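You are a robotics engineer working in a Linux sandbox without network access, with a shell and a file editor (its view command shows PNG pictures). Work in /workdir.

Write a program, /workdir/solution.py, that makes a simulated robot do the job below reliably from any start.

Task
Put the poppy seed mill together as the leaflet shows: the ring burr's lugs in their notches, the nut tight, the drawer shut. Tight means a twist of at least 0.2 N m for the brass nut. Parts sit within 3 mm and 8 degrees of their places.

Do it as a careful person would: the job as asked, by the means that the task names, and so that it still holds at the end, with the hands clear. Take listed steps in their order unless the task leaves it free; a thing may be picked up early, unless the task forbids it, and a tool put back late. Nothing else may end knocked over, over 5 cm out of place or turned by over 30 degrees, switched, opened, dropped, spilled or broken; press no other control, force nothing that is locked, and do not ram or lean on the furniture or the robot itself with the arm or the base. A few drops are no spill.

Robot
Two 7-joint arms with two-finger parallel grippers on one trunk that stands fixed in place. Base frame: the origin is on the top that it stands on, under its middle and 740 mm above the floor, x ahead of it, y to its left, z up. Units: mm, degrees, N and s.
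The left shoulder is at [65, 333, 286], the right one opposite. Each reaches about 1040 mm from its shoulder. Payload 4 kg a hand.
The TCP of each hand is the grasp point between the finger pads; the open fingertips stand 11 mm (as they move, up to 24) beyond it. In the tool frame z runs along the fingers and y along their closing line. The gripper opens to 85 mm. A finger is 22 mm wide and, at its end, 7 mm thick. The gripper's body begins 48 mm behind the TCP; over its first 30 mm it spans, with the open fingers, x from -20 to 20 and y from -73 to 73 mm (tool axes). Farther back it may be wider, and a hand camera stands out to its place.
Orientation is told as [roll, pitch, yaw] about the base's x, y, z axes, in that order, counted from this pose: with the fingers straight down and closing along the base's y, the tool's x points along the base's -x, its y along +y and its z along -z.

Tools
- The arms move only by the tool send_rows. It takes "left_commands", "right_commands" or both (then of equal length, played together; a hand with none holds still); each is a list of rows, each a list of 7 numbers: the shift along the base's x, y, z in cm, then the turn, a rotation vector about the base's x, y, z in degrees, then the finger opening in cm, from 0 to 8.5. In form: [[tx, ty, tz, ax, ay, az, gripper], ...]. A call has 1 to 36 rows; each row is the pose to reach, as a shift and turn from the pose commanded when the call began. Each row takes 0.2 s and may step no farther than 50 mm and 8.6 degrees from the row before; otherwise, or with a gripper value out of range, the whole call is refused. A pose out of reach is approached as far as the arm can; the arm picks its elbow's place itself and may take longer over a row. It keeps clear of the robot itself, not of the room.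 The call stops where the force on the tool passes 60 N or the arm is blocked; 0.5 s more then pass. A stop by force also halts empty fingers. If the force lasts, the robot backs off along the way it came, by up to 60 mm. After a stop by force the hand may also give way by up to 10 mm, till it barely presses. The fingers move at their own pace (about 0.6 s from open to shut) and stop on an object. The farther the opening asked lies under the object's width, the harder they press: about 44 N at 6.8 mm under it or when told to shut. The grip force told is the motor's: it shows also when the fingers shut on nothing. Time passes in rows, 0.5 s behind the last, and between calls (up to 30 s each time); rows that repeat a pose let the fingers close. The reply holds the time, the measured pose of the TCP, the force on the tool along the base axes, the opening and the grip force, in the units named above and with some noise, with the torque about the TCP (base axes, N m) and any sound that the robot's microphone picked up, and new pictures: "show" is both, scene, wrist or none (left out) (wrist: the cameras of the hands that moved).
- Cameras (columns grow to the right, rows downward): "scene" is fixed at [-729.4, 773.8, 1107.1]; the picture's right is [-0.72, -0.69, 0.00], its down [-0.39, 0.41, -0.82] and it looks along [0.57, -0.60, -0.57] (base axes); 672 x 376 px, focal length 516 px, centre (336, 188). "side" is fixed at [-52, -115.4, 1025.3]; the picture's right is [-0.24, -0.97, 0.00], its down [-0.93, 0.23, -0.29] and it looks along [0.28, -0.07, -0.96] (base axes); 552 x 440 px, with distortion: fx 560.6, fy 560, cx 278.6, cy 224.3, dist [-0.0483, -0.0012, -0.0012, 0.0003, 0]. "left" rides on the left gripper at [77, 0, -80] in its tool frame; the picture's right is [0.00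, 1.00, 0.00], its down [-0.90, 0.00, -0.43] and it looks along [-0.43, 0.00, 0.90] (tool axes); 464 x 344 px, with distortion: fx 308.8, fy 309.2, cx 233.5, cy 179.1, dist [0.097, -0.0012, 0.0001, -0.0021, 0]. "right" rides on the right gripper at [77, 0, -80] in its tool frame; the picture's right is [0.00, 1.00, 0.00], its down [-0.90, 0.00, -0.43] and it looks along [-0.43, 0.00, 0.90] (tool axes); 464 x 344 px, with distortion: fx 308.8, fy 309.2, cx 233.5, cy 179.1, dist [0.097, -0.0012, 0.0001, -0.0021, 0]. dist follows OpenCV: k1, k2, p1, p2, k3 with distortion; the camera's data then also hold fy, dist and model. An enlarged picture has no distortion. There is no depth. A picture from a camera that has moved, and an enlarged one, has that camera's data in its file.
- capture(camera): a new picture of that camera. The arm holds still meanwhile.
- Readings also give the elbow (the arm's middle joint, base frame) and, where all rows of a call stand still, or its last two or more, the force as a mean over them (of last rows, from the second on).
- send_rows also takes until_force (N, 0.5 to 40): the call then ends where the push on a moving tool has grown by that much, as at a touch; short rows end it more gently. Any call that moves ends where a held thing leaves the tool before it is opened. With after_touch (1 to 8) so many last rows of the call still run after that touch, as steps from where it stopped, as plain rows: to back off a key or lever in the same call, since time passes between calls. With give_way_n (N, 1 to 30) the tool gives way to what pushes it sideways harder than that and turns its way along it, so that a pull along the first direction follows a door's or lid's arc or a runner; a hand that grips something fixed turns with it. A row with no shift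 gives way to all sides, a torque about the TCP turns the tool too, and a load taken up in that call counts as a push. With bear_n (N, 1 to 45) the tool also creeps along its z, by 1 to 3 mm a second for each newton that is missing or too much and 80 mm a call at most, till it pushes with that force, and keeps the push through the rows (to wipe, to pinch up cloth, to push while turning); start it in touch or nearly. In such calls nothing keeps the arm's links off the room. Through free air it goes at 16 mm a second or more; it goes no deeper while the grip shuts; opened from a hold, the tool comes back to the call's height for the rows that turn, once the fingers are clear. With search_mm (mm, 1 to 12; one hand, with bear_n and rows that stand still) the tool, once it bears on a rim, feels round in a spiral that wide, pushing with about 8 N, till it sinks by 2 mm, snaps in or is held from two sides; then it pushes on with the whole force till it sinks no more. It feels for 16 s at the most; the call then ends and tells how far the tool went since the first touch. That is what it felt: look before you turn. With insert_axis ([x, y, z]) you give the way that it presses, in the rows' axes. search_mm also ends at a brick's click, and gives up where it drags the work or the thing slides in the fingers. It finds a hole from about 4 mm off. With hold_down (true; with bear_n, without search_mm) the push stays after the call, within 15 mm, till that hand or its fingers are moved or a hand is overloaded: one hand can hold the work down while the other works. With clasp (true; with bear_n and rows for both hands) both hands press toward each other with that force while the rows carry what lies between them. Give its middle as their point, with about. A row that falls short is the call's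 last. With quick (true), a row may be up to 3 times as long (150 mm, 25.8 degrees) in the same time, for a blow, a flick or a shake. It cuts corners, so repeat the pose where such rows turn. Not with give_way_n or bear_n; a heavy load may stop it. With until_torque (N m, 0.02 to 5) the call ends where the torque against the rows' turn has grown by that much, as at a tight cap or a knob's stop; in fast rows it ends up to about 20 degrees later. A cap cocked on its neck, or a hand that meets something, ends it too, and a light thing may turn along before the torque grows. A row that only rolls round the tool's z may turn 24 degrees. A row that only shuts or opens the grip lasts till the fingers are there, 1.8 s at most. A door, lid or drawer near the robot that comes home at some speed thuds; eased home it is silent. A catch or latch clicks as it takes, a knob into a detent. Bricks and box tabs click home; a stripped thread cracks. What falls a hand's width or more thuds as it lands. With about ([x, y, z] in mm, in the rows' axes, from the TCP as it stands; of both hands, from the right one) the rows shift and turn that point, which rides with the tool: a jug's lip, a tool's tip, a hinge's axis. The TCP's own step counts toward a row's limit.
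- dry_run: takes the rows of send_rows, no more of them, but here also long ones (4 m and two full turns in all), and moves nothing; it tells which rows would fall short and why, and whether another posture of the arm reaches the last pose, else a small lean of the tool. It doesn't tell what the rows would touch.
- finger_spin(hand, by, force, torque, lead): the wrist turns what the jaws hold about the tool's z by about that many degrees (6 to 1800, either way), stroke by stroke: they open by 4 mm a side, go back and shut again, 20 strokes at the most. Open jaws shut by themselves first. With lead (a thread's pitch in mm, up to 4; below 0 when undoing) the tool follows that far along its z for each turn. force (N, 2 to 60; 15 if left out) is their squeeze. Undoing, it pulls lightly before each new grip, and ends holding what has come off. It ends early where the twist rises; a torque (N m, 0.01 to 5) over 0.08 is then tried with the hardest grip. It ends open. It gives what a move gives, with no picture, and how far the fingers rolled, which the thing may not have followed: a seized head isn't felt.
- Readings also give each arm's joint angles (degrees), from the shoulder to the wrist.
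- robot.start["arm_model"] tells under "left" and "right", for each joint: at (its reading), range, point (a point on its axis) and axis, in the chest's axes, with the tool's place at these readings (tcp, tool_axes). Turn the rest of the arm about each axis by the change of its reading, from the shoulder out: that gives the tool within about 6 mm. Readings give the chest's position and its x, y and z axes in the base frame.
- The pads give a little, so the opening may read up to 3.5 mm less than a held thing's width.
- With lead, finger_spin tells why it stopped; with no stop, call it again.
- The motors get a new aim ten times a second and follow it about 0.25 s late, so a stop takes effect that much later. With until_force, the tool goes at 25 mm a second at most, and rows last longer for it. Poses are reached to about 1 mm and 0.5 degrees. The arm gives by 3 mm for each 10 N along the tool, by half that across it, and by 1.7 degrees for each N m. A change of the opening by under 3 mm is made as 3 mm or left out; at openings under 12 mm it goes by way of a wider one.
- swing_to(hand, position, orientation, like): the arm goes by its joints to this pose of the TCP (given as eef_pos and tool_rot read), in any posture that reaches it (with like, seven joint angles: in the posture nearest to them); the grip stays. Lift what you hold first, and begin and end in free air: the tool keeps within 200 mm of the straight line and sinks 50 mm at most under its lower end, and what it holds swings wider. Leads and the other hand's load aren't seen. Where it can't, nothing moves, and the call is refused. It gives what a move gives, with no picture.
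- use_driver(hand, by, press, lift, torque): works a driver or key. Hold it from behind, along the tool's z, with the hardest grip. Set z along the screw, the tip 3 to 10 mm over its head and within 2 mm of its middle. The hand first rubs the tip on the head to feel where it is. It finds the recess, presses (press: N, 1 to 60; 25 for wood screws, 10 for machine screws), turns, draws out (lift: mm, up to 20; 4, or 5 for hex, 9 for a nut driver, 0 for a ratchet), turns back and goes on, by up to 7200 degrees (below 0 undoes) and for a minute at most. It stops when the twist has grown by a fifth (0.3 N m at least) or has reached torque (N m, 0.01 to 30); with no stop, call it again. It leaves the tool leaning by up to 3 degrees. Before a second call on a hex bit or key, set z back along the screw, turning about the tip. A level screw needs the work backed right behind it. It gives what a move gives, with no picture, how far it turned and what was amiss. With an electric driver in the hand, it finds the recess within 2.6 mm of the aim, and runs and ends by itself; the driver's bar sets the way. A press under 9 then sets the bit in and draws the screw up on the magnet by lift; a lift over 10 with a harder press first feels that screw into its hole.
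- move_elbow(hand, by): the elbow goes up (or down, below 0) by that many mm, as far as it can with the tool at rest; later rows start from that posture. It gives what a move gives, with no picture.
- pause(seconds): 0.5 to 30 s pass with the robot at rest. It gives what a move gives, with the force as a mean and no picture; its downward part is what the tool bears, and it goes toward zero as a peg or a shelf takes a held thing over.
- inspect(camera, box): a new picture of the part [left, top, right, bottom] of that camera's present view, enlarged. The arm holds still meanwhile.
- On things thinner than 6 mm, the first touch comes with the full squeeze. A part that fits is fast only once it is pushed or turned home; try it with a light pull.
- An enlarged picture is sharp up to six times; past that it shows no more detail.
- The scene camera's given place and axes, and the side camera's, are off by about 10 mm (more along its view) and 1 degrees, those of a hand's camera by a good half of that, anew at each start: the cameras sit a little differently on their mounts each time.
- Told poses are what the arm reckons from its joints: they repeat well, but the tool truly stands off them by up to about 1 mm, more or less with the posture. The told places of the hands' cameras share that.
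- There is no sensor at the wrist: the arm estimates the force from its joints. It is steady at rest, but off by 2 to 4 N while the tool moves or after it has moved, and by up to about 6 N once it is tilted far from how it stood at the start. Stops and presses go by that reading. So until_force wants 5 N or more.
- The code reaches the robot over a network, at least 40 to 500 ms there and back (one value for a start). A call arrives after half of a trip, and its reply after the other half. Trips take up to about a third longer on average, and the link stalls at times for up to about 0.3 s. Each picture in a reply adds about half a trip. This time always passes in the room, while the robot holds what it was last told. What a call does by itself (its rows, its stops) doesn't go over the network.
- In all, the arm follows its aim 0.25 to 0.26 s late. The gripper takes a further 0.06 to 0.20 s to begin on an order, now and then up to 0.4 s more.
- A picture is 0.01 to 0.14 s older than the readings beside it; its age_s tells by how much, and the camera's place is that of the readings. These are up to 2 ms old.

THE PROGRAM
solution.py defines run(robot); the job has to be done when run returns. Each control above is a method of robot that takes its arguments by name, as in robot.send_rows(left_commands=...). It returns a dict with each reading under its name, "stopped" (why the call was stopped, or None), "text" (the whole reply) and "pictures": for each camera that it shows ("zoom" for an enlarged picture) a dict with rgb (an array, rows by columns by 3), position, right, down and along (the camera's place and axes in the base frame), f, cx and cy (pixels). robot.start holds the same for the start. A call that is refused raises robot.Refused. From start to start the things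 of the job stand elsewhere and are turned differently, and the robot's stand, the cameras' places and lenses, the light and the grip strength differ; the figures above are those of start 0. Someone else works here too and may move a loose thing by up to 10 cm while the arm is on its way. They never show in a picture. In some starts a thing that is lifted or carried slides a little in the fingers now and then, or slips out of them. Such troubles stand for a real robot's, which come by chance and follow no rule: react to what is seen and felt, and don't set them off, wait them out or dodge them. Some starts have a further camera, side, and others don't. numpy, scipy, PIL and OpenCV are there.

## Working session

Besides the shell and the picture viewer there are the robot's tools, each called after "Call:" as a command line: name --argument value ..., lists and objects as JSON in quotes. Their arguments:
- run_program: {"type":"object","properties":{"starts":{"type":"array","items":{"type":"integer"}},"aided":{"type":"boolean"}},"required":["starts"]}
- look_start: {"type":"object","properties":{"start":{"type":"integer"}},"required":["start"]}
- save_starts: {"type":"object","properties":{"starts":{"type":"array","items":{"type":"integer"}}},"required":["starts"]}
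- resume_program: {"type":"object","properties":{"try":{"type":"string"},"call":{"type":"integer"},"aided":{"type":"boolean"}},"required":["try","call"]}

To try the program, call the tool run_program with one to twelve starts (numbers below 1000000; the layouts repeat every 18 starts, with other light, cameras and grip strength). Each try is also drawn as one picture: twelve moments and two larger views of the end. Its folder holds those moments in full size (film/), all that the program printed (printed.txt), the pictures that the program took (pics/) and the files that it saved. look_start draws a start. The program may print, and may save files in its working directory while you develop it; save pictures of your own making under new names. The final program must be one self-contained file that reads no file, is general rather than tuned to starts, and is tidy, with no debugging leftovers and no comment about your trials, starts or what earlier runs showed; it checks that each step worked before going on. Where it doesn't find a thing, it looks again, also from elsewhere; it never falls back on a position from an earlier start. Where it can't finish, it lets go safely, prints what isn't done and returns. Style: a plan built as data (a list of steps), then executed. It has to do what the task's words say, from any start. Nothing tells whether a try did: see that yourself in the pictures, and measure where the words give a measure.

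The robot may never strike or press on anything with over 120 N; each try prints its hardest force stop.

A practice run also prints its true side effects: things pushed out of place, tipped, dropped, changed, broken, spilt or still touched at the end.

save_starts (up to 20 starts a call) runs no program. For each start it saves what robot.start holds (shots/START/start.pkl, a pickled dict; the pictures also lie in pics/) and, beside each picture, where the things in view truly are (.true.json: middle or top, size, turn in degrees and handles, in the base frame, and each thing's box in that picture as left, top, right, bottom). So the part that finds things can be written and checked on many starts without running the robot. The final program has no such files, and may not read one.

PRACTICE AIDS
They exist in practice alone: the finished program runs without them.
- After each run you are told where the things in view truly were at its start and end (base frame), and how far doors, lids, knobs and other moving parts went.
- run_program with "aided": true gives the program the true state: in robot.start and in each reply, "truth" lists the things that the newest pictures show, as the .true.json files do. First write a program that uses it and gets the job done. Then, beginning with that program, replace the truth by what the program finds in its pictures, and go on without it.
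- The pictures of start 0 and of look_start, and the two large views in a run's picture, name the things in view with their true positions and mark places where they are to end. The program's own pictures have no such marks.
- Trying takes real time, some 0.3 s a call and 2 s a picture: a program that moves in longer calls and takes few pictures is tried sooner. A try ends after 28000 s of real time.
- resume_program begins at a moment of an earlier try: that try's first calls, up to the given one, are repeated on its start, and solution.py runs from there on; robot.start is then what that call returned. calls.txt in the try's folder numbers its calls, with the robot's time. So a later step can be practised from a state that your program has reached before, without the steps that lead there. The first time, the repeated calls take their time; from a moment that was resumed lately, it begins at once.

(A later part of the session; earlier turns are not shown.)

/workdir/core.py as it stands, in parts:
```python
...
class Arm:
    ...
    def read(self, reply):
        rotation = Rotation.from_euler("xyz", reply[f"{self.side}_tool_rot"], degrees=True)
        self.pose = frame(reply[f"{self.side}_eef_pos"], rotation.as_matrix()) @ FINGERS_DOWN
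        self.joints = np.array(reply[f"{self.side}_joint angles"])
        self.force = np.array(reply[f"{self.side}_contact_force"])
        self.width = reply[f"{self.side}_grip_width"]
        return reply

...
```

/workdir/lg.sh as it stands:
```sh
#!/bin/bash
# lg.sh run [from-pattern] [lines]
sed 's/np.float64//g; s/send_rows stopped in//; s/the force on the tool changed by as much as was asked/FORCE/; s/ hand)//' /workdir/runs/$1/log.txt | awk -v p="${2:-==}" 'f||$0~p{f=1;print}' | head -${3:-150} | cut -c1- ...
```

Call:
run_program --starts '[408,409,410,411,412,413,414,415,416,417,418,424]'

```text
start 408: the program ran to its end; ended at 1066 s after 439 calls; force stops 0; side effects: none; picture: runs/044_start408/film.png
truly, at the start (base frame, mm): thrust washer middle [351.0, -209.0, 4.0], turned 50.0 degrees; cone burr middle [267.0, -76.0, 13.0], turned -180.0 degrees; ring burr middle [451.0, -317.0, 17.0], turned 16.0 degrees; brass funnel middle [428.0, -22.0, 20.0], turned 37.0 degrees; crank middle [272.0, -216.0, 21.0], turned 148.0 degrees; seed drawer middle [193.0, 81.0, 19.0], turned -22.0 degrees; brass nut middle [318.0, -36.0, 7.0], turned -94.0 degrees; leaflet middle [626.0, -136.0, 133.0], turned -87.0 degrees; sugar snowman middle [410.0, 175.0, 24.0], turned -90.0 degrees
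truly, at the end (base frame, mm): thrust washer middle [420.0, -145.0, 62.0], turned 75.0 degrees; cone burr middle [420.0, -145.0, 79.0], turned -165.0 degrees; ring burr middle [420.0, -145.0, 75.0], turned -90.0 degrees; brass funnel middle [420.0, -145.0, 102.0], turned -8.0 degrees; crank middle [419.0, -183.0, 148.0], turned -92.0 degrees; seed drawer middle [400.0, -145.0, 27.0], turned -90.0 degrees; brass nut middle [420.0, -145.0, 147.0], turned -118.0 degrees; iced cake board middle [370.0, 465.0, 11.0], turned -90.0 degrees
#436 t1048 The mill is put together.

start 409: the program ran to its end; ended at 962 s after 405 calls; force stops 0; side effects: none; picture: runs/044_start409/film.png
truly, at the start (base frame, mm): thrust washer middle [461.0, -154.0, 4.0], turned -20.0 degrees; cone burr middle [480.0, -469.0, 13.0], turned -49.0 degrees; ring burr middle [343.0, -359.0, 17.0], turned 33.0 degrees; brass funnel middle [449.0, -58.0, 20.0], turned 72.0 degrees; crank middle [139.0, -213.0, 21.0], turned -78.0 degrees; seed drawer middle [322.0, -209.0, 19.0], turned 170.0 degrees; brass nut middle [485.0, -380.0, 7.0], turned 153.0 degrees; sugar snowman middle [410.0, 75.0, 24.0], turned -90.0 degrees; green gumdrop middle [275.0, 76.0, 9.0], turned -90.0 degrees; gingerbread man middle [418.0, 165.0, 44.0], turned -90.0 degrees; gingerbread tree middle [460.0, 165.0, 50.0], turned -90.0 degrees; gingerbread fence middle [376.0, 165.0, 29.0], turned -90.0 degrees; gingerbread fence middle [334.0, 165.0, 29.0], turned -90.0 degrees; green gumdrop middle [225.0, 76.0, 9.0], turned -90.0 degrees; gingerbread tree middle [502.0, 165.0, 50.0], turned -90.0 degrees; yellow gumdrop middle [275.0, 128.0, 9.0], turned -90.0 degrees
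truly, at the end (base frame, mm): thrust washer middle [420.0, -245.0, 62.0], turned -102.0 degrees; cone burr middle [420.0, -245.0, 79.0], turned -13.0 degrees; ring burr middle [421.0, -245.0, 75.0], turned 91.0 degrees; brass funnel middle [420.0, -244.0, 102.0], turned 72.0 degrees; crank middle [419.0, -283.0, 148.0], turned -92.0 degrees; seed drawer middle [400.0, -244.0, 27.0], turned -90.0 degrees; brass nut middle [420.0, -245.0, 147.0], turned 147.0 degrees; gingerbread wall middle [414.0, 605.0, 40.0], turned -90.0 degrees; gingerbread roof middle [265.0, 572.0, 10.0], turned -90.0 degrees; biscuit rack middle [435.0, 605.0, 10.0], turned -90.0 degrees; iced cake board middle [370.0, 365.0, 11.0], turned -90.0 degrees
#402 t942 The mill is put together.

start 410: the program ran to its end; ended at 1145 s after 408 calls; force stops 0; side effects: none; picture: runs/044_start410/film.png
truly, at the start (base frame, mm): thrust washer middle [316.0, -19.0, 4.0], turned -18.0 degrees; cone burr middle [483.0, -340.0, 13.0], turned -96.0 degrees; ring burr middle [206.0, -324.0, 17.0], turned 73.0 degrees; brass funnel middle [435.0, 29.0, 20.0], turned -17.0 degrees; crank middle [311.0, -223.0, 21.0], turned 1.0 degrees; seed drawer middle [203.0, -85.0, 19.0], turned -173.0 degrees; brass nut middle [317.0, -121.0, 7.0], turned -146.0 degrees; leaflet middle [638.0, -193.0, 133.0], turned -90.0 degrees; sugar snowman middle [410.0, 125.0, 24.0], turned -90.0 degrees; green gumdrop middle [275.0, 126.0, 9.0], turned -90.0 degrees; gingerbread man middle [418.0, 215.0, 44.0], turned -90.0 degrees
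truly, at the end (base frame, mm): thrust washer middle [420.0, -196.0, 62.0], turned -30.0 degrees; cone burr middle [420.0, -195.0, 79.0], turned -91.0 degrees; ring burr middle [420.0, -195.0, 75.0], turned 91.0 degrees; brass funnel middle [420.0, -195.0, 102.0], turned -31.0 degrees; crank middle [419.0, -233.0, 148.0], turned -91.0 degrees; seed drawer middle [400.0, -195.0, 27.0], turned -90.0 degrees; brass nut middle [420.0, -195.0, 147.0], turned -169.0 degrees; iced cake board middle [370.0, 415.0, 11.0], turned -90.0 degrees
#405 t1124 The mill is put together.

start 411: the program ran to its end; ended at 1082 s after 406 calls; force stops 0; side effects: none; picture: runs/044_start411/film.png
truly, at the start (base frame, mm): thrust washer middle [461.0, -27.0, 4.0], turned 102.0 degrees; cone burr middle [232.0, -347.0, 13.0], turned 164.0 degrees; ring burr middle [450.0, -310.0, 17.0], turned 118.0 degrees; brass funnel middle [342.0, 77.0, 20.0], turned -76.0 degrees; crank middle [240.0, -253.0, 21.0], turned 26.0 degrees; seed drawer middle [179.0, -70.0, 19.0], turned -153.0 degrees; brass nut middle [371.0, -262.0, 7.0], turned -131.0 degrees; leaflet middle [610.0, -180.0, 133.0], turned -89.0 degrees
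truly, at the end (base frame, mm): thrust washer middle [420.0, -145.0, 62.0], turned 70.0 degrees; cone burr middle [420.0, -145.0, 79.0], turned -164.0 degrees; ring burr middle [420.0, -145.0, 75.0], turned 90.0 degrees; brass funnel middle [420.0, -145.0, 102.0], turned -104.0 degrees; crank middle [419.0, -183.0, 148.0], turned -91.0 degrees; seed drawer middle [400.0, -145.0, 27.0], turned -90.0 degrees; brass nut middle [420.0, -145.0, 147.0], turned -142.0 degrees; iced cake board middle [370.0, 465.0, 11.0], turned -90.0 degrees; biscuit rack middle [435.0, 705.0, 10.0], turned -90.0 degrees
#403 t1061 The mill is put together.

start 412: the program ran to its end; ended at 1238 s after 427 calls; force stops 0; side effects: none; picture: runs/044_start412/film.png
truly, at the start (base frame, mm): thrust washer middle [346.0, -80.0, 4.0], turned 53.0 degrees; cone burr middle [218.0, -165.0, 13.0], turned 4.0 degrees; ring burr middle [225.0, -320.0, 17.0], turned 31.0 degrees; brass funnel middle [368.0, 17.0, 20.0], turned 9.0 degrees; crank middle [303.0, -133.0, 21.0], turned -169.0 degrees; seed drawer middle [181.0, 23.0, 19.0], turned 12.0 degrees; brass nut middle [380.0, -311.0, 7.0], turned 144.0 degrees; leaflet middle [612.0, -161.0, 133.0], turned -89.0 degrees; sugar snowman middle [410.0, 175.0, 24.0], turned -90.0 degrees
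truly, at the end (base frame, mm): thrust washer middle [420.0, -145.0, 62.0], turned 83.0 degrees; cone burr middle [420.0, -145.0, 79.0], turned 20.0 degrees; ring burr middle [420.0, -144.0, 75.0], turned 90.0 degrees; brass funnel middle [420.0, -145.0, 102.0], turned -3.0 degrees; crank middle [420.0, -183.0, 148.0], turned -91.0 degrees; seed drawer middle [400.0, -145.0, 27.0], turned -90.0 degrees; brass nut middle [420.0, -145.0, 147.0], turned 136.0 degrees; gingerbread wall middle [414.0, 705.0, 40.0], turned -90.0 degrees; gingerbread roof middle [265.0, 672.0, 10.0], turned -90.0 degrees; iced cake board middle [370.0, 465.0, 11.0], turned -90.0 degrees; biscuit rack middle [435.0, 705.0, 10.0], turned -90.0 degrees
#178 t496 set the funnel on the ring burr: the brass funnel has slid in the fingers
#424 t1218 The mill is put together.

start 413: the program ran to its end; ended at 978 s after 444 calls; force stops 0; side effects: none; picture: runs/044_start413/film.png
truly, at the start (base frame, mm): thrust washer middle [197.0, -199.0, 4.0], turned 140.0 degrees; cone burr middle [103.0, -149.0, 13.0], turned -80.0 degrees; ring burr middle [342.0, -281.0, 17.0], turned 128.0 degrees; brass funnel middle [260.0, 7.0, 20.0], turned -52.0 degrees; crank middle [204.0, -144.0, 21.0], turned 177.0 degrees; seed drawer middle [110.0, 15.0, 19.0], turned 164.0 degrees; brass nut middle [233.0, -352.0, 7.0], turned -111.0 degrees; leaflet middle [535.0, -155.0, 133.0], turned -88.0 degrees; gingerbread tree middle [402.0, 265.0, 50.0], turned -90.0 degrees; sugar snowman middle [310.0, 175.0, 24.0], turned -90.0 degrees; gingerbread tree middle [360.0, 265.0, 50.0], turned -90.0 degrees; gingerbread man middle [318.0, 265.0, 44.0], turned -90.0 degrees
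truly, at the end (base frame, mm): thrust washer middle [320.0, -145.0, 62.0], turned 177.0 degrees; cone burr middle [320.0, -145.0, 79.0], turned -51.0 degrees; ring burr middle [320.0, -144.0, 75.0], turned 89.0 degrees; brass funnel middle [320.0, -145.0, 102.0], turned -81.0 degrees; crank middle [320.0, -183.0, 148.0], turned -91.0 degrees; seed drawer middle [300.0, -144.0, 27.0], turned -90.0 degrees; brass nut middle [320.0, -145.0, 147.0], turned -115.0 degrees; leaflet middle [534.0, 465.0, 133.0], turned -90.0 degrees; iced cake board middle [270.0, 465.0, 11.0], turned -90.0 degrees
#69 t212 put the thrust washer on the shaft: the thrust washer stood elsewhere
#441 t960 The mill is put together.

start 414: the program ran to its end; ended at 1240 s after 565 calls; force stops 0; side effects: none; picture: runs/044_start414/film.png
truly, at the start (base frame, mm): thrust washer middle [379.0, -335.0, 4.0], turned -123.0 degrees; cone burr middle [280.0, -238.0, 13.0], turned -98.0 degrees; ring burr middle [193.0, -147.0, 17.0], turned -103.0 degrees; brass funnel middle [252.0, 70.0, 20.0], turned 27.0 degrees; crank middle [192.0, -341.0, 21.0], turned -68.0 degrees; seed drawer middle [126.0, 41.0, 19.0], turned -173.0 degrees; brass nut middle [221.0, -59.0, 7.0], turned 55.0 degrees; leaflet middle [537.0, -134.0, 133.0], turned -90.0 degrees
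truly, at the end (base frame, mm): thrust washer middle [320.0, -145.0, 62.0], turned -115.0 degrees; cone burr middle [320.0, -145.0, 79.0], turned -83.0 degrees; ring burr middle [320.0, -144.0, 75.0], turned 89.0 degrees; brass funnel middle [320.0, -145.0, 102.0], turned -18.0 degrees; crank middle [319.0, -183.0, 148.0], turned -91.0 degrees; seed drawer middle [300.0, -146.0, 27.0], turned -90.0 degrees; brass nut middle [320.0, -145.0, 147.0], turned 33.0 degrees; leaflet middle [534.0, 465.0, 133.0], turned -90.0 degrees; iced cake board middle [270.0, 465.0, 11.0], turned -90.0 degrees
#186 t381 set the ring burr's lugs in their notches: the ring burr does not go in
#206 t421 set the ring burr's lugs in their notches: the left arm was stopped: stopped in row 7 (left hand): the held thing left the tool; the commanded pose is now the measured one
#232 t471 set the ring burr's lugs in their notches: the left arm was stopped: stopped in row 5 (left hand): the held thing left the tool; the commanded pose is now the measured one
#327 t649 put the crank on the shaft's hexagon: the crank has slid in the fingers
#562 t1222 The mill is put together.

start 415: the program ran to its end; ended at 1618 s after 620 calls; force stops 0; side effects: none; picture: runs/044_start415/film.png
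truly, at the start (base frame, mm): thrust washer middle [323.0, -367.0, 4.0], turned -26.0 degrees; cone burr middle [352.0, -312.0, 13.0], turned 93.0 degrees; ring burr middle [271.0, -165.0, 17.0], turned 0.0 degrees; brass funnel middle [448.0, 78.0, 20.0], turned 79.0 degrees; crank middle [151.0, -161.0, 21.0], turned -136.0 degrees; seed drawer middle [245.0, 3.0, 19.0], turned -23.0 degrees; brass nut middle [411.0, -249.0, 7.0], turned 21.0 degrees; leaflet middle [634.0, -179.0, 133.0], turned -90.0 degrees
truly, at the end (base frame, mm): thrust washer middle [420.0, -145.0, 62.0], turned 6.0 degrees; cone burr middle [420.0, -145.0, 79.0], turned 110.0 degrees; ring burr middle [420.0, -145.0, 75.0], turned -91.0 degrees; brass funnel middle [420.0, -146.0, 102.0], turned 17.0 degrees; crank middle [420.0, -183.0, 148.0], turned -91.0 degrees; seed drawer middle [400.0, -144.0, 27.0], turned -90.0 degrees; brass nut middle [420.0, -145.0, 147.0], turned 60.0 degrees; gingerbread wall middle [414.0, 705.0, 40.0], turned -90.0 degrees; gingerbread roof middle [265.0, 672.0, 10.0], turned -90.0 degrees; iced cake board middle [370.0, 465.0, 11.0], turned -90.0 degrees; biscuit rack middle [435.0, 705.0, 10.0], turned -90.0 degrees
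#61 t218 put the thrust washer on the shaft: the left arm was stopped: stopped in row 7 (left hand): the held thing left the tool; the commanded pose is now the measured one
#88 t288 put the thrust washer on the shaft: the left arm was stopped: stopped in row 6 (left hand): the held thing left the tool; the commanded pose is now the measured one
#241 t639 set the ring burr's lugs in their notches: the ring burr has slid in the fingers
#294 t749 set the funnel on the ring burr: the brass funnel has slid in the fingers
#322 t802 set the funnel on the ring burr: the brass funnel has slid in the fingers
#343 t840 set the funnel on the ring burr: the brass funnel has slid in the fingers
#368 t899 set the funnel on the ring burr: the fingers shut on something else than the brass funnel
#617 t1599 The mill is put together.

start 416: the program ran to its end; ended at 1584 s after 585 calls; force stops 0; side effects: none; picture: runs/044_start416/film.png
truly, at the start (base frame, mm): thrust washer middle [281.0, -293.0, 4.0], turned -115.0 degrees; cone burr middle [315.0, -144.0, 13.0], turned 155.0 degrees; ring burr middle [177.0, -185.0, 17.0], turned -178.0 degrees; brass funnel middle [414.0, 43.0, 20.0], turned -31.0 degrees; crank middle [404.0, -291.0, 21.0], turned 126.0 degrees; seed drawer middle [136.0, -24.0, 19.0], turned 63.0 degrees; brass nut middle [298.0, -54.0, 7.0], turned 84.0 degrees; leaflet middle [631.0, -113.0, 133.0], turned -91.0 degrees; sugar snowman middle [410.0, 175.0, 24.0], turned -90.0 degrees; gingerbread tree middle [502.0, 265.0, 50.0], turned -90.0 degrees; gingerbread tree middle [460.0, 265.0, 50.0], turned -90.0 degrees; gingerbread man middle [418.0, 265.0, 44.0], turned -90.0 degrees; biscuit rack middle [418.0, 265.0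, 10.0], turned -90.0 degrees; gingerbread fence middle [376.0, 265.0, 29.0], turned -90.0 degrees; green gumdrop middle [275.0, 176.0, 9.0], turned -90.0 degrees; gingerbread fence middle [334.0, 265.0, 29.0], turned -90.0 degrees
truly, at the end (base frame, mm): thrust washer middle [420.0, -145.0, 62.0], turned -95.0 degrees; cone burr middle [420.0, -145.0, 79.0], turned 173.0 degrees; ring burr middle [420.0, -145.0, 75.0], turned -90.0 degrees; brass funnel middle [420.0, -145.0, 102.0], turned -88.0 degrees; crank middle [420.0, -183.0, 148.0], turned -91.0 degrees; seed drawer middle [400.0, -145.0, 27.0], turned -90.0 degrees; brass nut middle [420.0, -145.0, 147.0], turned 43.0 degrees; iced cake board middle [370.0, 465.0, 11.0], turned -90.0 degrees
#173 t455 set the funnel on the ring burr: the brass funnel has slid in the fingers
#228 t576 put the crank on the shaft's hexagon: the right arm was stopped: stopped in row 6 (right hand): the held thing left the tool; the commanded pose is now the measured one
#306 t781 put the crank on the shaft's hexagon: the left arm was stopped: stopped in row 17 (left hand): the held thing left the tool; the commanded pose is now the measured one
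#521 t1405 put the drawer in its opening: the left arm was stopped: stopped in row 10 (left hand): the held thing left the tool; the commanded pose is now the measured one
#582 t1564 The mill is put together.

start 417: the program ran to its end; ended at 1176 s after 500 calls; force stops 0; side effects: none; picture: runs/044_start417/film.png
truly, at the start (base frame, mm): thrust washer middle [160.0, -401.0, 4.0], turned 147.0 degrees; cone burr middle [381.0, -421.0, 13.0], turned 156.0 degrees; ring burr middle [425.0, -338.0, 17.0], turned 103.0 degrees; brass funnel middle [388.0, -17.0, 20.0], turned -112.0 degrees; crank middle [231.0, -243.0, 21.0], turned -12.0 degrees; seed drawer middle [225.0, -13.0, 19.0], turned -120.0 degrees; brass nut middle [214.0, -326.0, 7.0], turned 131.0 degrees; leaflet middle [581.0, -223.0, 133.0], turned -88.0 degrees; sugar snowman middle [360.0, 125.0, 24.0], turned -90.0 degrees; gingerbread tree middle [452.0, 215.0, 50.0], turned -90.0 degrees; gingerbread tree middle [410.0, 215.0, 50.0], turned -90.0 degrees; gingerbread man middle [368.0, 215.0, 44.0], turned -90.0 degrees
truly, at the end (base frame, mm): thrust washer middle [370.0, -195.0, 62.0], turned 167.0 degrees; cone burr middle [370.0, -195.0, 79.0], turned -149.0 degrees; ring burr middle [370.0, -195.0, 75.0], turned 90.0 degrees; brass funnel middle [371.0, -195.0, 102.0], turned -127.0 degrees; crank middle [370.0, -233.0, 148.0], turned -91.0 degrees; seed drawer middle [350.0, -195.0, 27.0], turned -90.0 degrees; brass nut middle [370.0, -195.0, 147.0], turned 124.0 degrees; iced cake board middle [320.0, 415.0, 11.0], turned -90.0 degrees; leaflet middle [584.0, 415.0, 133.0], turned -90.0 degrees
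#66 t203 put the thrust washer on the shaft: the left arm was stopped: stopped in row 4 (left hand): the held thing left the tool; the commanded pose is now the measured one
#163 t389 set the ring burr's lugs in their notches: the ring burr slipped out of the fingers
#226 t501 set the funnel on the ring burr: the brass funnel has slid in the fingers
#497 t1158 The mill is put together.

start 418: the program ran to its end; ended at 2807 s after 845 calls; force stops 0; side effects: none; picture: runs/044_start418/film.png
truly, at the start (base frame, mm): thrust washer middle [205.0, -295.0, 4.0], turned -94.0 degrees; cone burr middle [214.0, -231.0, 13.0], turned 33.0 degrees; ring burr middle [345.0, -290.0, 17.0], turned 102.0 degrees; brass funnel middle [316.0, 23.0, 20.0], turned 62.0 degrees; crank middle [26.0, -121.0, 21.0], turned 139.0 degrees; seed drawer middle [123.0, 47.0, 19.0], turned -20.0 degrees; brass nut middle [193.0, -343.0, 7.0], turned 73.0 degrees; leaflet middle [532.0, -164.0, 133.0], turned -91.0 degrees
truly, at the end (base frame, mm): thrust washer middle [320.0, -145.0, 62.0], turned -85.0 degrees; cone burr middle [320.0, -145.0, 79.0], turned 45.0 degrees; ring burr middle [319.0, -145.0, 75.0], turned 89.0 degrees; brass funnel middle [319.0, -146.0, 102.0], turned 20.0 degrees; crank middle [275.0, -156.0, 113.0], turned -11.0 degrees; seed drawer middle [123.0, 47.0, 19.0], turned -20.0 degrees; brass nut middle [193.0, -343.0, 7.0], turned 73.0 degrees; gingerbread wall middle [314.0, 705.0, 40.0], turned -90.0 degrees; leaflet middle [534.0, 465.0, 133.0], turned -90.0 degrees; iced cake board middle [270.0, 465.0, 11.0], turned -90.0 degrees; biscuit rack middle [335.0, 705.0, 10.0], turned -90.0 degrees; gingerbread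 roof middle [165.0, 672.0, 10.0], turned -90.0 degrees
#94 t249 put the cone burr on the shaft: the fingers shut on something else than the cone burr
#220 t485 put the crank on the shaft's hexagon: the crank has slid in the fingers
#232 t509 put the crank on the shaft's hexagon: the crank is gone from its place
#326 t845 put the crank on the shaft's hexagon: the crank has slid in the fingers
#347 t882 put the crank on the shaft's hexagon: the crank has slid in the fingers
#358 t900 put the crank on the shaft's hexagon: the crank is gone from its place
#469 t1266 put the crank on the shaft's hexagon: the crank has slid in the fingers
#490 t1305 put the crank on the shaft's hexagon: the crank has slid in the fingers
#511 t1344 put the crank on the shaft's hexagon: the crank has slid in the fingers
#565 t1555 put the crank on the shaft's hexagon: the crank is gone from its place
#677 t2017 put the crank on the shaft's hexagon: the crank is gone from its place
#784 t2466 put the crank on the shaft's hexagon: there is no room to grasp the crank
#841 t2784 put the crank on the shaft's hexagon: the crank is gone from its place
#843 t2800 Not done: put the crank on the shaft's hexagon; put the nut on the thread; screw the nut tight; put the drawer in its opening; push the drawer shut.

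start 424: the program ran to its end; ended at 1030 s after 413 calls; force stops 0; side effects: none; picture: runs/044_start424/film.png
truly, at the start (base frame, mm): thrust washer middle [111.0, -220.0, 4.0], turned 47.0 degrees; cone burr middle [359.0, -339.0, 13.0], turned -41.0 degrees; ring burr middle [311.0, -218.0, 17.0], turned -131.0 degrees; brass funnel middle [172.0, 61.0, 20.0], turned -100.0 degrees; crank middle [328.0, -92.0, 21.0], turned 108.0 degrees; seed drawer middle [302.0, 65.0, 19.0], turned -10.0 degrees; brass nut middle [159.0, -280.0, 7.0], turned -29.0 degrees; leaflet middle [615.0, -122.0, 133.0], turned -83.0 degrees
truly, at the end (base frame, mm): thrust washer middle [420.0, -145.0, 62.0], turned 83.0 degrees; cone burr middle [420.0, -145.0, 79.0], turned -24.0 degrees; ring burr middle [420.0, -145.0, 75.0], turned -90.0 degrees; brass funnel middle [420.0, -145.0, 102.0], turned -70.0 degrees; crank middle [420.0, -183.0, 148.0], turned -91.0 degrees; seed drawer middle [400.0, -145.0, 27.0], turned -90.0 degrees; brass nut middle [420.0, -145.0, 147.0], turned -21.0 degrees; iced cake board middle [370.0, 465.0, 11.0], turned -90.0 degrees
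#410 t1010 The mill is put together.
```

```bash
cd /workdir && ./lg.sh 044_start418 'put the crank' 400 | grep -v 'None$' | grep -v '^  mill' | head -120
```

```text
== #204 t446 put the crank on the shaft's hexagon cpu 110
take #204 t446 crank left cost 0.3 lean 0
  detect 048_l crank ([54.7, -147.7, -0.0, 138.6], 0.86)
  detect 049_l crank ([54.7, -147.8, -0.0, 138.6], 0.89)
  push 050_l crank [0.6, -0.6, 0.8] 0.96
  slide 051_l crank [0.7, 0.1, 0.0, 0.0, -16.2, -0.0] 0.92 w 22.5
  taken #217 t479 w 22.5 22.7 in hand [-1.7, 0.0, 0.1, 0.4, 16.4, 0.9]
  slide 052_l crank [-1.6, -0.1, 7.7, 0.0, -24.0, 0.0] 0.86 w 22.5
!! #220 t485 put the crank on the shaft's hexagon: the crank has slid in the fingers
    #222  row 10 (left: FORCE
  feel #222 t494 left [0.8, 0.1, -10.2] part [-108.7, 166.4, 6.2, 0.0, 0.2, 0.2] F [1.9, -0.1, 1.5]
set down #224 t496 48
take #226 t499 crank left cost 0.6 lean 0
  detect 053_l seed drawer ([93.2, 42.6, 0.0, -12.0], 0.21)
  push 054_l crank [1.7, 9.0, -14.8] 0.14
!! #232 t509 put the crank on the shaft's hexagon: the crank is gone from its place
  along 055_l crank [-0.1, -0.2, 142.1, 0.0, 0.2, -89.6] 0.0
  detect 067_r crank ([234.4, 22.6, 0.0, -116.3], 0.68)
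  detect 069_r crank ([234.8, 19.6, 0.0, -114.4], 0.85)
take #311 t801 crank right cost 0.2 lean 0
  detect 070_r seed drawer ([112.4, 19.2, -0.0, 69.5], 0.77)
  push 071_r crank [0.4, 1.2, 3.9] 0.76
  push 072_r crank [3.2, -0.2, 0.9] 0.63
  slide 073_r crank [0.6, 0.3, 1.0, -0.0, -18.2, 0.3] 0.87 w 22.5
  taken #324 t841 w 22.5 23.7 in hand [5.0, -0.5, 0.6, -0.0, -18.2, 0.5]
  slide 074_r crank [-0.3, 0.2, 1.9, -0.0, -18.1, 0.2] 0.84 w 22.5
!! #326 t845 put the crank on the shaft's hexagon: the crank has slid in the fingers
    #328  row 10 (right: FORCE
  feel #328 t852 left [0.1, 0.1, -4.3] part [-107.6, 164.9, 0.3, 0.2, 0.2, -0.1] F [-1.2, -1.8, 1.2]
set down #330 t855 48
take #332 t859 crank right cost 0.3 lean 0
  detect 075_r seed drawer ([112.9, 19.6, 0.0, 69.6], 0.73)
  push 076_r crank [-3.9, 1.3, 0.8] 0.74
  push 077_r crank [3.6, 0.4, -0.4] 0.68
  slide 078_r crank [-0.1, 0.0, 1.0, -0.0, -15.3, 0.0] 0.91 w 22.5
  taken #345 t878 w 22.5 22.9 in hand [5.1, 0.5, 0.2, 0.1, -15.1, -0.5]
  slide 079_r crank [-3.0, -0.6, 11.6, 0.0, 18.2, 0.2] 0.36 w 20.8
!! #347 t882 put the crank on the shaft's hexagon: the crank has slid in the fingers
    #349  row 2 (right: FORCE
  feel #349 t888 left [0.6, -2.6, -53.0] part [-107.8, 167.7, 49.0, 0.5, -0.5, 0.0] F [0.6, -0.9, 3.4]
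set down #351 t891 48
take #353 t894 crank right cost 0.3 lean 0
  detect 080_r seed drawer ([112.8, 19.4, 0.0, 69.6], 0.74)
  push 081_r crank [3.7, 2.0, -8.3] 0.1
!! #358 t900 put the crank on the shaft's hexagon: the crank is gone from its place
  along 082_r crank [-0.1, 0.2, 143.4, 1.0, 0.9, -89.3] 0.0
  tipped 083_r crank ([219.3, 2.0, 11.0, -81.0, 2.6, 95.8], 0.6)
  tipped 084_r crank ([219.2, 3.0, 11.0, -81.0, 2.6, 95.9], 0.65)
  tipped 085_r crank ([219.5, 3.0, 11.0, -81.0, 2.6, 95.6], 0.61)
  tipped 088_l crank ([219.7, 0.1, 11.0, -81.0, 2.6, 95.9], 0.57)
  detect 090_l crank ([216.8, -4.2, 0.0, 99.4], 0.43)
take #406 t1099 crank left cost 1.8 lean 90
  detect 091_l seed drawer ([113.8, 17.9, -0.0, 69.8], 0.81)
  push 092_l crank [-2.2, -0.0, -0.0] 0.7
  push 093_l crank [0.0, -0.2, 0.1] 0.65
  slide 094_l crank [-0.0, 0.2, -0.0, -0.1, 0.0, 0.1] 0.56 w 8.0
  taken #418 t1156 w 8.0 22.7 in hand [-0.4, -0.7, -0.9, 0.2, -0.7, 0.1]
    #421  row 10 (left: FORCE
  feel #421 t1165 left [-0.2, -0.8, -3.9] part [-110.6, 176.8, 10.9, -81.2, 2.6, -39.2] F [-0.1, -0.1, 1.6]
set down #423 t1167 1
take #423 t1167 crank left cost 1.0 lean 52
  tipped 096_l crank ([211.3, 30.5, 11.0, -81.0, 2.6, -38.9], 0.85)
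  push 097_l crank [-0.6, -0.1, -0.2] 0.79
  slide 098_l crank [-0.1, -0.4, -0.0, 0.1, 0.0, -0.2] 0.81 w 22.5
  taken #437 t1193 w 22.5 22.1 in hand [-0.0, -0.9, -0.9, -0.1, 1.0, 0.1]
  feel #440 t1203 left [-0.2, -0.3, -3.3] part [-89.2, 198.8, -0.6, 0.3, -0.0, -59.9] F [-0.1, 0.5, 7.9]
set down #442 t1205 1
  detect 099_l crank ([231.2, 51.7, -0.0, -60.2], 0.98)
take #450 t1218 crank right cost 0.6 lean 0
  detect 100_r seed drawer ([112.9, 19.2, -0.0, 69.7], 0.77)
  detect 100_r crank ([231.9, 53.6, -0.0, -60.4], 0.91)
  detect 101_r crank ([231.9, 53.6, -0.0, -60.2], 0.9)
  push 102_r crank [0.2, -0.9, 0.7] 0.88
  slide 103_r crank [0.0, 0.6, -1.0, -0.0, 12.6, -0.1] 0.89 w 22.5
  taken #467 t1262 w 22.5 22.7 in hand [-2.5, 0.3, 1.6, 0.2, 12.8, 0.7]
  slide 104_r crank [0.5, 0.2, -1.0, -0.0, 24.0, -0.1] 0.4 w 22.5
!! #469 t1266 put the crank on the shaft's hexagon: the crank has slid in the fingers
    #471  row 10 (right: FORCE
  feel #471 t1274 left [-0.6, -0.1, -5.3] part [-107.0, 165.0, 1.3, 0.1, 0.2, 0.1] F [-1.5, -1.5, 2.2]
set down #473 t1276 48
take #475 t1280 crank right cost 2.3 lean 0
  detect 105_r seed drawer ([112.7, 19.4, 0.0, 69.6], 0.74)
  detect 105_r crank ([214.0, 20.0, -0.0, 1.4], 0.9)
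  detect 106_r crank ([214.0, 20.0, -0.0, 1.5], 0.91)
  push 107_r crank [0.4, 0.3, 0.1] 0.89
  slide 108_r crank [-0.3, -0.1, -1.0, -0.0, 20.5, 0.1] 0.91 w 22.5
  taken #488 t1301 w 22.5 22.6 in hand [-2.1, 0.4, 1.2, -0.0, 20.7, -0.2]
  slide 109_r crank [0.7, -0.5, -0.0, 0.0, 0.0, -0.0] 0.24 w 22.5
!! #490 t1305 put the crank on the shaft's hexagon: the crank has slid in the fingers
    #492  row 10 (right: FORCE
  feel #492 t1313 left [-0.8, -0.1, -6.2] part [-106.6, 165.0, 2.2, 0.1, 0.1, 0.2] F [-1.0, -2.2, 0.3]
set down #494 t1315 48
take #496 t1319 crank right cost 2.3 lean 0
  detect 110_r seed drawer ([112.7, 19.3, 0.0, 69.7], 0.74)
  detect 110_r crank ([214.0, 20.5, -0.0, -5.6], 0.9)
  detect 111_r crank ([214.1, 20.6, -0.0, -5.6], 0.91)
  push 112_r crank [0.4, -0.5, 0.4] 0.91
  slide 113_r crank [-0.4, -0.0, 0.0, 0.0, 8.3, 0.1] 0.92 w 22.5
  taken #509 t1340 w 22.5 22.8 in hand [-0.0, 0.3, 0.6, 0.3, 8.7, 0.0]
  slide 114_r crank [0.8, 0.6, 3.0, 0.0, -3.0, -0.0] 0.19 w 20.8
!! #511 t1344 put the crank on the shaft's hexagon: the crank has slid in the fingers
    #512  row 4 (right: the held thing left the tool; the commanded pose is now the measured one
  along 115_r crank [-0.2, 0.4, 142.6, 0.9, 1.1, -88.6] 0.0
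  detect 117_r crank ([226.0, -157.3, 0.0, -14.1], 0.51)
  detect 123_l crank ([202.7, -190.7, 0.0, -11.5], 0.47)
take #560 t1529 crank left cost 3.4 lean 25
  push 125_l crank [5.8, 10.0, -16.1] -0.02
!! #565 t1555 put the crank on the shaft's hexagon: the crank is gone from its place
  along 126_l crank [-0.3, 0.3, 129.9, 0.2, -0.1, -90.0] 0.0
  detect 127_l crank ([134.7, 2.7, -0.0, 69.8], 0.34)
  detect 128_l crank ([133.4, 4.4, -0.0, 69.0], 0.4)
  detect 134_l crank ([201.9, -190.4, 0.0, -11.3], 0.42)
  detect 138_r crank ([259.0, -171.7, 0.0, 166.1], 0.52)
take #672 t1995 crank left cost 4.6 lean 25
  push 147_l crank [1.1, 3.3, -11.9] 0.04
!! #677 t2017 put the crank on the shaft's hexagon: the crank is gone from its place
  along 148_l crank [-0.3, 0.3, 128.1, -0.0, -0.1, -90.1] 0.0
  detect 152_l crank ([134.2, 3.7, 0.0, 69.7], 0.34)
  detect 156_l crank ([202.4, -190.8, 0.0, -11.6], 0.44)
  detect 157_l crank ([221.1, -153.8, -0.0, -4.9], 0.43)
```

View /workdir/runs/044_start418/film.png

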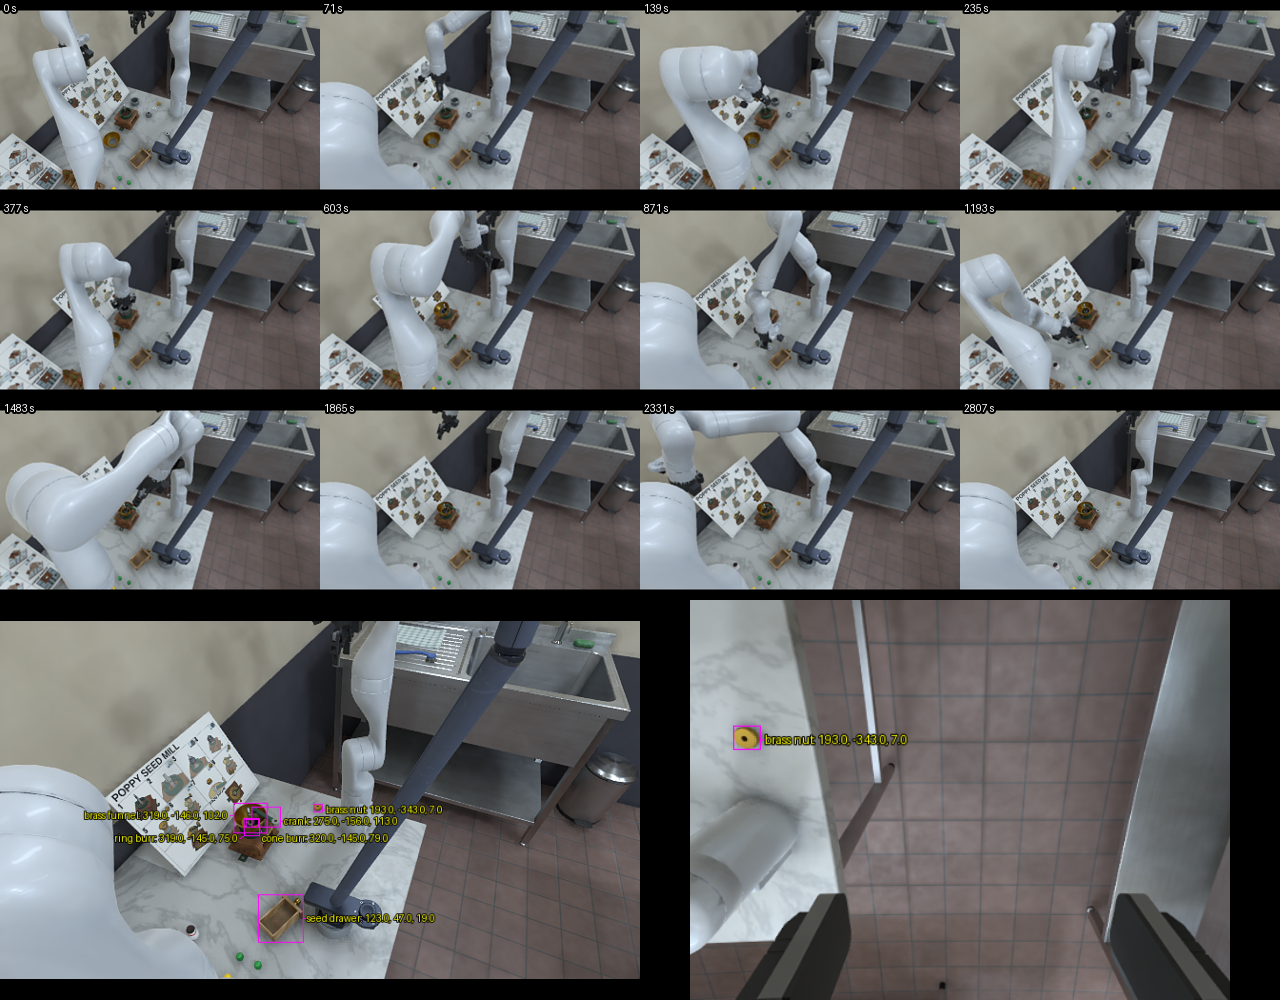

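```bash
cd /workdir && cat > t29.py <<'E'
import glob,re,sys,collections
rows=[]
for f in sorted(glob.glob('runs/0[3-9]*_start*/log.txt')):
    L=open(f).read().replace('np.float64','').split('\n')
    for i,l in enumerate(L):
        m=re.match(r'take #\d+ t\d+ (.*) (left|right) cost (\S+) lean (\d+)',l)
        if m and m[1]==sys.argv[1] and int(m[4])<45:
            sw=[];F=None
            for k in L[i+1:]:
                if k.startswith('  taken'): w,F=k.split(' w ')[1].split()[:2]
                if k.startswith('  slide'): sw.append(round(eval(k[k.index('['):k.index(']')+1])[4]))
                if k.startswith(('==','take','!!')): break
            if F: rows.append((round(float(F)),f.split('/')[1][-3:],w,sw))
print('; '.join(f'{r[0]}N {r[1]} w{r[2]} {r[3]}' for r in sorted(rows)))
E
python3 t29.py crank; ./lg.sh 044_start414 'set the ring' 62 | grep -v 'None$' | grep -v '^  mill\|FORCE'; ./lg.sh 044_start415 'set the funnel' 75 | grep 'slide\|take\|!!\|feel'
```

```text
22N 406 w20.3 [0, 0, 0, -6, 0, -10, -12, -12]; 22N 415 w22.6 [0, 0, 0]; 22N 424 w22.3 [0, 0, 0]; 23N 361 w22.3 [0, 0, 0]; 23N 367 w22.4 [0, 0, 0]; 23N 406 w22.4 [-10, 0]; 23N 418 w22.5 [-16, -24]; 23N 418 w22.5 [-15, 18]; 23N 418 w22.5 [8, -3]; 23N 418 w22.5 [13, 24]; 23N 418 w22.5 [20, 0]; 23N 424 w12.0 [0]; 24N 374 w22.4 [0, 0, 0]; 24N 406 w22.4 [0, 0, 0]; 24N 413 w12.0 [0]; 24N 413 w22.3 [0, 0, 0]; 24N 418 w22.5 [-18, -18]; 25N 407 w22.3 [0, 12, 12]; 25N 409 w22.6 [0, 0, 0]; 26N 368 w22.4 [0]; 26N 368 w22.4 [0, 0, 0]; 27N 382 w22.4 [0, 0, 0]; 27N 390 w22.3 [0, 0, 0]; 28N 414 w22.4 [0, 0, 0]; 29N 414 w20.9 [0, 8]; 30N 363 w22.4 [0, 0, 0]; 30N 363 w22.4 [0, 0, 0]; 30N 386 w22.4 [0, 0, 0, 0]; 30N 396 w20.8 [0, 0, 0]; 31N 395 w22.2 [0, 0, 0]; 31N 404 w22.3 [0, 0, 0]; 31N 411 w22.3 [0, 0, 0]; 31N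 417 w22.4 [0, 0, 0]; 32N 394 w20.0 [0, 0, 0]; 32N 403 w22.5 [0, 0, 0]; 33N 377 w22.3 [0]; 33N 377 w22.3 [0, 0, 0]; 33N 378 w21.2 [0, 0, 0]; 33N 392 w22.3 [0, 0, 0]; 33N 410 w22.3 [0, 0, 0]; 34N 365 w22.4 [0, 0, 0]; 34N 372 w22.2 [0, 0, 0]; 34N 375 w22.3 [0, 0, 0]; 34N 388 w19.9 [0, 0, 0]; 34N 405 w22.4 [0, 0, 0]; 34N 412 w22.4 [0, 0, 0]; 35N 370 w20.5 [0, 0, 0]; 35N 397 w22.6 [0, 0, 0]; 35N 412 w12.2 [0]; 36N 389 w22.4 [0, 0, 0]; 36N 398 w22.4 [0, 0]; 36N 398 w22.4 [0, 0, 0]; 37N 400 w22.4 [0, 0, 0]; 38N 371 w22.3 [0, 0, 0]; 38N 373 w21.2 [0, 0, 0]; 38N 401 w22.5 [0]; 38N 416 w22.5 [0]; 38N 416 w22.5 [0]; 38N 416 w22.5 [0]; 38N 416 w22.5 [0, 0, 0]; 39N 401 w22.5 [0, 0, 0]; 40N 383 w22.4 [0, 0, 0]; 41N 369 w22.4 [0, 0, 0]; 41N 376 w22.4 [0, 0, 0]; 41N 402 w22.4 [0, 0, 0]; 41N 408 w22.3 [0, 0, 0]; 42N 362 w22.4 [0, 0, 0]; 42N 379 w22.4 [0, 0, 0, 0]; 42N 381 w22.4 [0, 0, 0]; 44N 360 w20.6 [0, 0, 0]; 44N 364 w22.4 [0, 0, 0]; 44N 366 w22.4 [0, 0, 0]; 44N 380 w22.3 [0, 0, 0]; 44N 384 w22.2 [0, 0, 0]; 45N 387 w22.4 [0, 0, 0]
== #114 t285 set the ring burr's lugs in their notches cpu 74
take #114 t285 ring burr left cost 0.6 lean 12
  detect 028_l seed drawer ([121.9, 72.2, 0.0, -82.6], 0.71)
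  detect 028_l ring burr ([192.9, -146.4, 0.0, 77.6], 0.83)
  detect 028_l brass nut ([220.3, -57.3, 0.0, 0.0], 0.96)
  detect 029_l ring burr ([192.7, -146.3, 0.0, 77.2], 0.85)
  push 030_l ring burr [-0.1, 0.0, -0.2] 0.79
  slide 031_l ring burr [0.3, 0.1, 0.0, -0.0, 0.0, 0.1] 0.82 w 57.2
  taken #127 t318 w 57.2 28.6 in hand [-0.2, 0.3, -0.1, 0.1, -0.0, -0.2]
  slide 032_l ring burr [0.4, -0.1, 0.0, 0.0, 0.0, -0.0] 0.62 w 56.3
  feel #130 t323 left [-0.2, 0.2, 1.0] part [0.2, 0.0, 163.0, 0.1, -0.3, 90.1] F [-1.8, 0.7, -2.5]
  feel #132 t328 left [0.5, -0.3, -0.0] part [-0.4, 0.2, 84.0, -0.1, 0.1, 90.0] F [-0.1, 0.0, -1.9]
  slide 033_l ring burr [0.5, -0.2, 0.0, -0.0, 0.0, 0.0] 0.71 w 56.3
  feel #138 t334 left [-0.1, 0.6, -3.2] part [0.4, -1.2, 67.5, 0.1, -0.2, 90.0] F [0.2, 0.7, -3.1]
  feel #139 t336 left [-0.3, -0.6, -0.3] part [0.6, 0.0, 84.6, 0.1, -0.2, 90.0] F [1.7, 0.9, -1.1]
  slide 035_l ring burr [1.0, -0.0, -0.0, -0.0, 0.0, 0.1] 0.69 w 56.3
  feel #145 t341 left [-0.0, 0.2, -3.1] part [0.6, -0.8, 67.1, 0.1, -0.1, 89.8] F [0.1, 1.1, 3.8]
  feel #146 t343 left [-0.8, -0.8, 2.6] part [1.5, 0.9, 81.4, -0.0, 0.3, 91.3] F [0.0, 0.5, -2.2]
  slide 037_l ring burr [0.6, 0.2, -0.0, -0.0, -0.0, -0.0] 0.63 w 56.3
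  feel #152 t348 left [0.2, -0.5, -16.6] part [0.4, 0.6, 80.7, -0.0, 0.1, 91.4] F [0.2, -1.7, -2.2]
  feel #153 t349 left [-0.7, 0.0, 0.1] part [1.3, -2.0, 84.0, -0.0, 0.1, 88.7] F [0.0, -0.5, -3.5]
  slide 039_l ring burr [0.1, -0.2, -0.0, -0.0, 0.0, 0.1] 0.63 w 56.3
  feel #159 t355 left [0.3, -0.3, -3.4] part [0.1, -1.7, 67.4, -0.0, 0.2, 88.6] F [0.4, 0.4, -1.7]
  feel #160 t356 left [-0.3, 0.7, -0.8] part [-0.4, -1.3, 84.8, 0.2, -0.1, 90.0] F [-1.0, -1.1, -3.2]
  slide 041_l ring burr [0.8, -0.2, 0.0, 0.1, 0.0, -0.1] 0.69 w 56.3
  feel #166 t362 left [-0.3, 0.8, -2.5] part [-0.3, -1.0, 66.6, 0.2, -0.4, 89.7] F [-0.7, -1.6, 2.6]
  feel #167 t363 left [0.3, -1.1, 1.9] part [1.3, 0.4, 82.2, -0.0, 0.2, 89.5] F [0.5, -0.2, -4.3]
  slide 043_l ring burr [0.6, -0.2, 0.0, 0.0, -0.0, 0.0] 0.66 w 56.3
  feel #173 t368 left [-0.4, -0.8, -16.2] part [1.9, 0.0, 80.3, 0.1, -0.0, 90.0] F [-1.3, 0.2, 0.0]
  feel #174 t369 left [0.2, 0.1, -0.0] part [0.9, 1.0, 84.1, -0.6, 0.1, 88.0] F [-1.9, 0.3, -3.9]
  slide 045_l ring burr [0.3, -0.3, -0.0, 0.1, 0.0, -0.0] 0.67 w 56.3
  feel #178 t372 left [0.0, 0.9, -14.9] part [0.2, 0.8, 79.2, 0.4, -0.3, 87.3] F [-1.7, 0.5, -2.6]
  feel #179 t373 left [-0.8, -0.4, -0.8] part [1.3, -2.4, 85.1, 0.0, 0.2, 92.5] F [-0.2, -0.6, -3.8]
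  slide 047_l ring burr [-0.3, -0.2, 0.0, -0.0, 0.0, 0.1] 0.64 w 56.3
  feel #185 t378 left [-0.1, 0.2, -15.9] part [0.7, -2.6, 80.0, -0.1, -0.4, 92.3] F [0.1, -0.4, -2.4]
!! #186 t381 set the ring burr's lugs in their notches: the ring burr does not go in
  feel #188 t387 left [0.1, 0.2, -5.0] part [-159.5, -16.1, 1.0, 0.2, -0.3, 60.2] F [-2.3, -0.3, -2.1]
set down #190 t389 48
take #192 t393 ring burr left cost 0.7 lean 12
  detect 049_l brass nut ([220.6, -57.3, 0.0, 0.0], 0.96)
  detect 049_l ring burr ([160.6, -160.1, 0.0, 63.5], 0.83)
  detect 050_l ring burr ([160.8, -160.2, 0.0, 64.0], 0.85)
take #278 t716 brass funnel left cost 0.1 lean 29
  slide 069_l brass funnel [0.1, 0.3, 0.0, -0.7, -0.0, -0.2] 0.93 w 4.8
  taken #292 t745 w 4.8 19.2 in hand [2.0, -0.2, -0.6, -0.0, -0.7, 0.2]
  slide 070_l brass funnel [0.1, 1.3, 2.6, -0.3, 1.3, 0.0] 0.8 w 4.4
!! #294 t749 set the funnel on the ring burr: the brass funnel has slid in the fingers
  feel #296 t757 left [-0.1, 1.1, -6.3] part [-3.5, 194.0, 2.5, -0.1, 0.3, -150.2] F [1.1, -1.4, 2.7]
take #300 t764 brass funnel left cost 0.1 lean 29
  slide 074_l brass funnel [0.2, -0.1, 0.0, -0.7, -0.0, -0.3] 0.9 w 4.4
  taken #313 t784 w 4.4 19.5 in hand [1.3, 0.1, -1.6, 0.0, -1.1, 0.4]
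  slide 075_l brass funnel [-0.1, -0.2, -0.0, -0.6, -0.0, -0.4] 0.85 w 4.4
  feel #316 t791 left [-0.5, -0.5, -0.4] part [0.5, 0.6, 164.5, 0.1, 0.1, -149.8] F [1.2, -0.1, 0.3]
  feel #320 t798 left [0.7, -0.3, 0.5] part [-0.6, 0.2, 97.5, -0.1, 0.0, -150.3] F [2.9, -0.6, 0.4]
  slide 076_l brass funnel [0.3, 2.0, 3.5, -0.2, 1.3, 0.1] 0.83 w 4.1
!! #322 t802 set the funnel on the ring burr: the brass funnel has slid in the fingers
  feel #324 t808 left [-0.3, 0.8, -8.9] part [-3.3, 194.2, 5.0, 0.0, 0.2, -150.1] F [-0.5, -0.7, 3.3]
take #328 t815 brass funnel left cost 0.1 lean 29
  slide 080_l brass funnel [0.4, 0.6, 0.0, -0.5, -0.0, -0.1] 0.84 w 4.4
  taken #341 t836 w 4.4 19.3 in hand [1.7, -0.3, -1.1, -0.4, -0.6, 0.5]
  slide 081_l brass funnel [0.1, 1.4, 1.7, 0.2, -0.1, 0.0] 0.81 w 4.4
!! #343 t840 set the funnel on the ring burr: the brass funnel has slid in the fingers
take #355 t863 brass funnel left cost 0.1 lean 29
!! #368 t899 set the funnel on the ring burr: the fingers shut on something else than the brass funnel
take #379 t918 brass funnel left cost 0.1 lean 29
  slide 091_l brass funnel [0.2, 0.3, -0.0, -0.3, -0.0, -0.4] 0.94 w 4.8
  taken #391 t950 w 4.8 19.0 in hand [0.9, -0.2, -1.3, 0.3, -0.6, 0.3]
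  slide 092_l brass funnel [0.1, 0.6, 0.0, -0.5, -0.0, -0.4] 0.87 w 4.8
  feel #394 t957 left [0.5, -0.4, 0.6] part [-0.6, 0.4, 163.3, 0.2, -0.1, -149.7] F [1.8, -1.7, -0.2]
  feel #398 t964 left [-0.2, 0.3, 0.8] part [0.5, -0.6, 97.3, 0.3, 0.2, -150.2] F [2.2, -0.1, -0.4]
  slide 093_l brass funnel [0.5, 0.4, -0.0, -0.6, -0.0, -0.4] 0.87 w 4.8
  feel #404 t971 left [-0.1, 0.3, -2.9] part [0.3, -1.0, 82.0, 0.2, 0.0, -150.0] F [-0.5, -0.5, 6.7]
take #411 t987 crank left cost 0.1 lean 0
  slide 099_l crank [-0.3, -0.7, -0.0, 0.0, 0.0, -0.0] 0.93 w 22.6
  taken #424 t1022 w 22.6 22.1 in hand [-0.6, 0.6, -0.1, 0.0, 0.1, 0.3]
  slide 100_l crank [0.1, 0.4, 0.0, 0.0, -0.0, 0.2] 0.93 w 22.6
```

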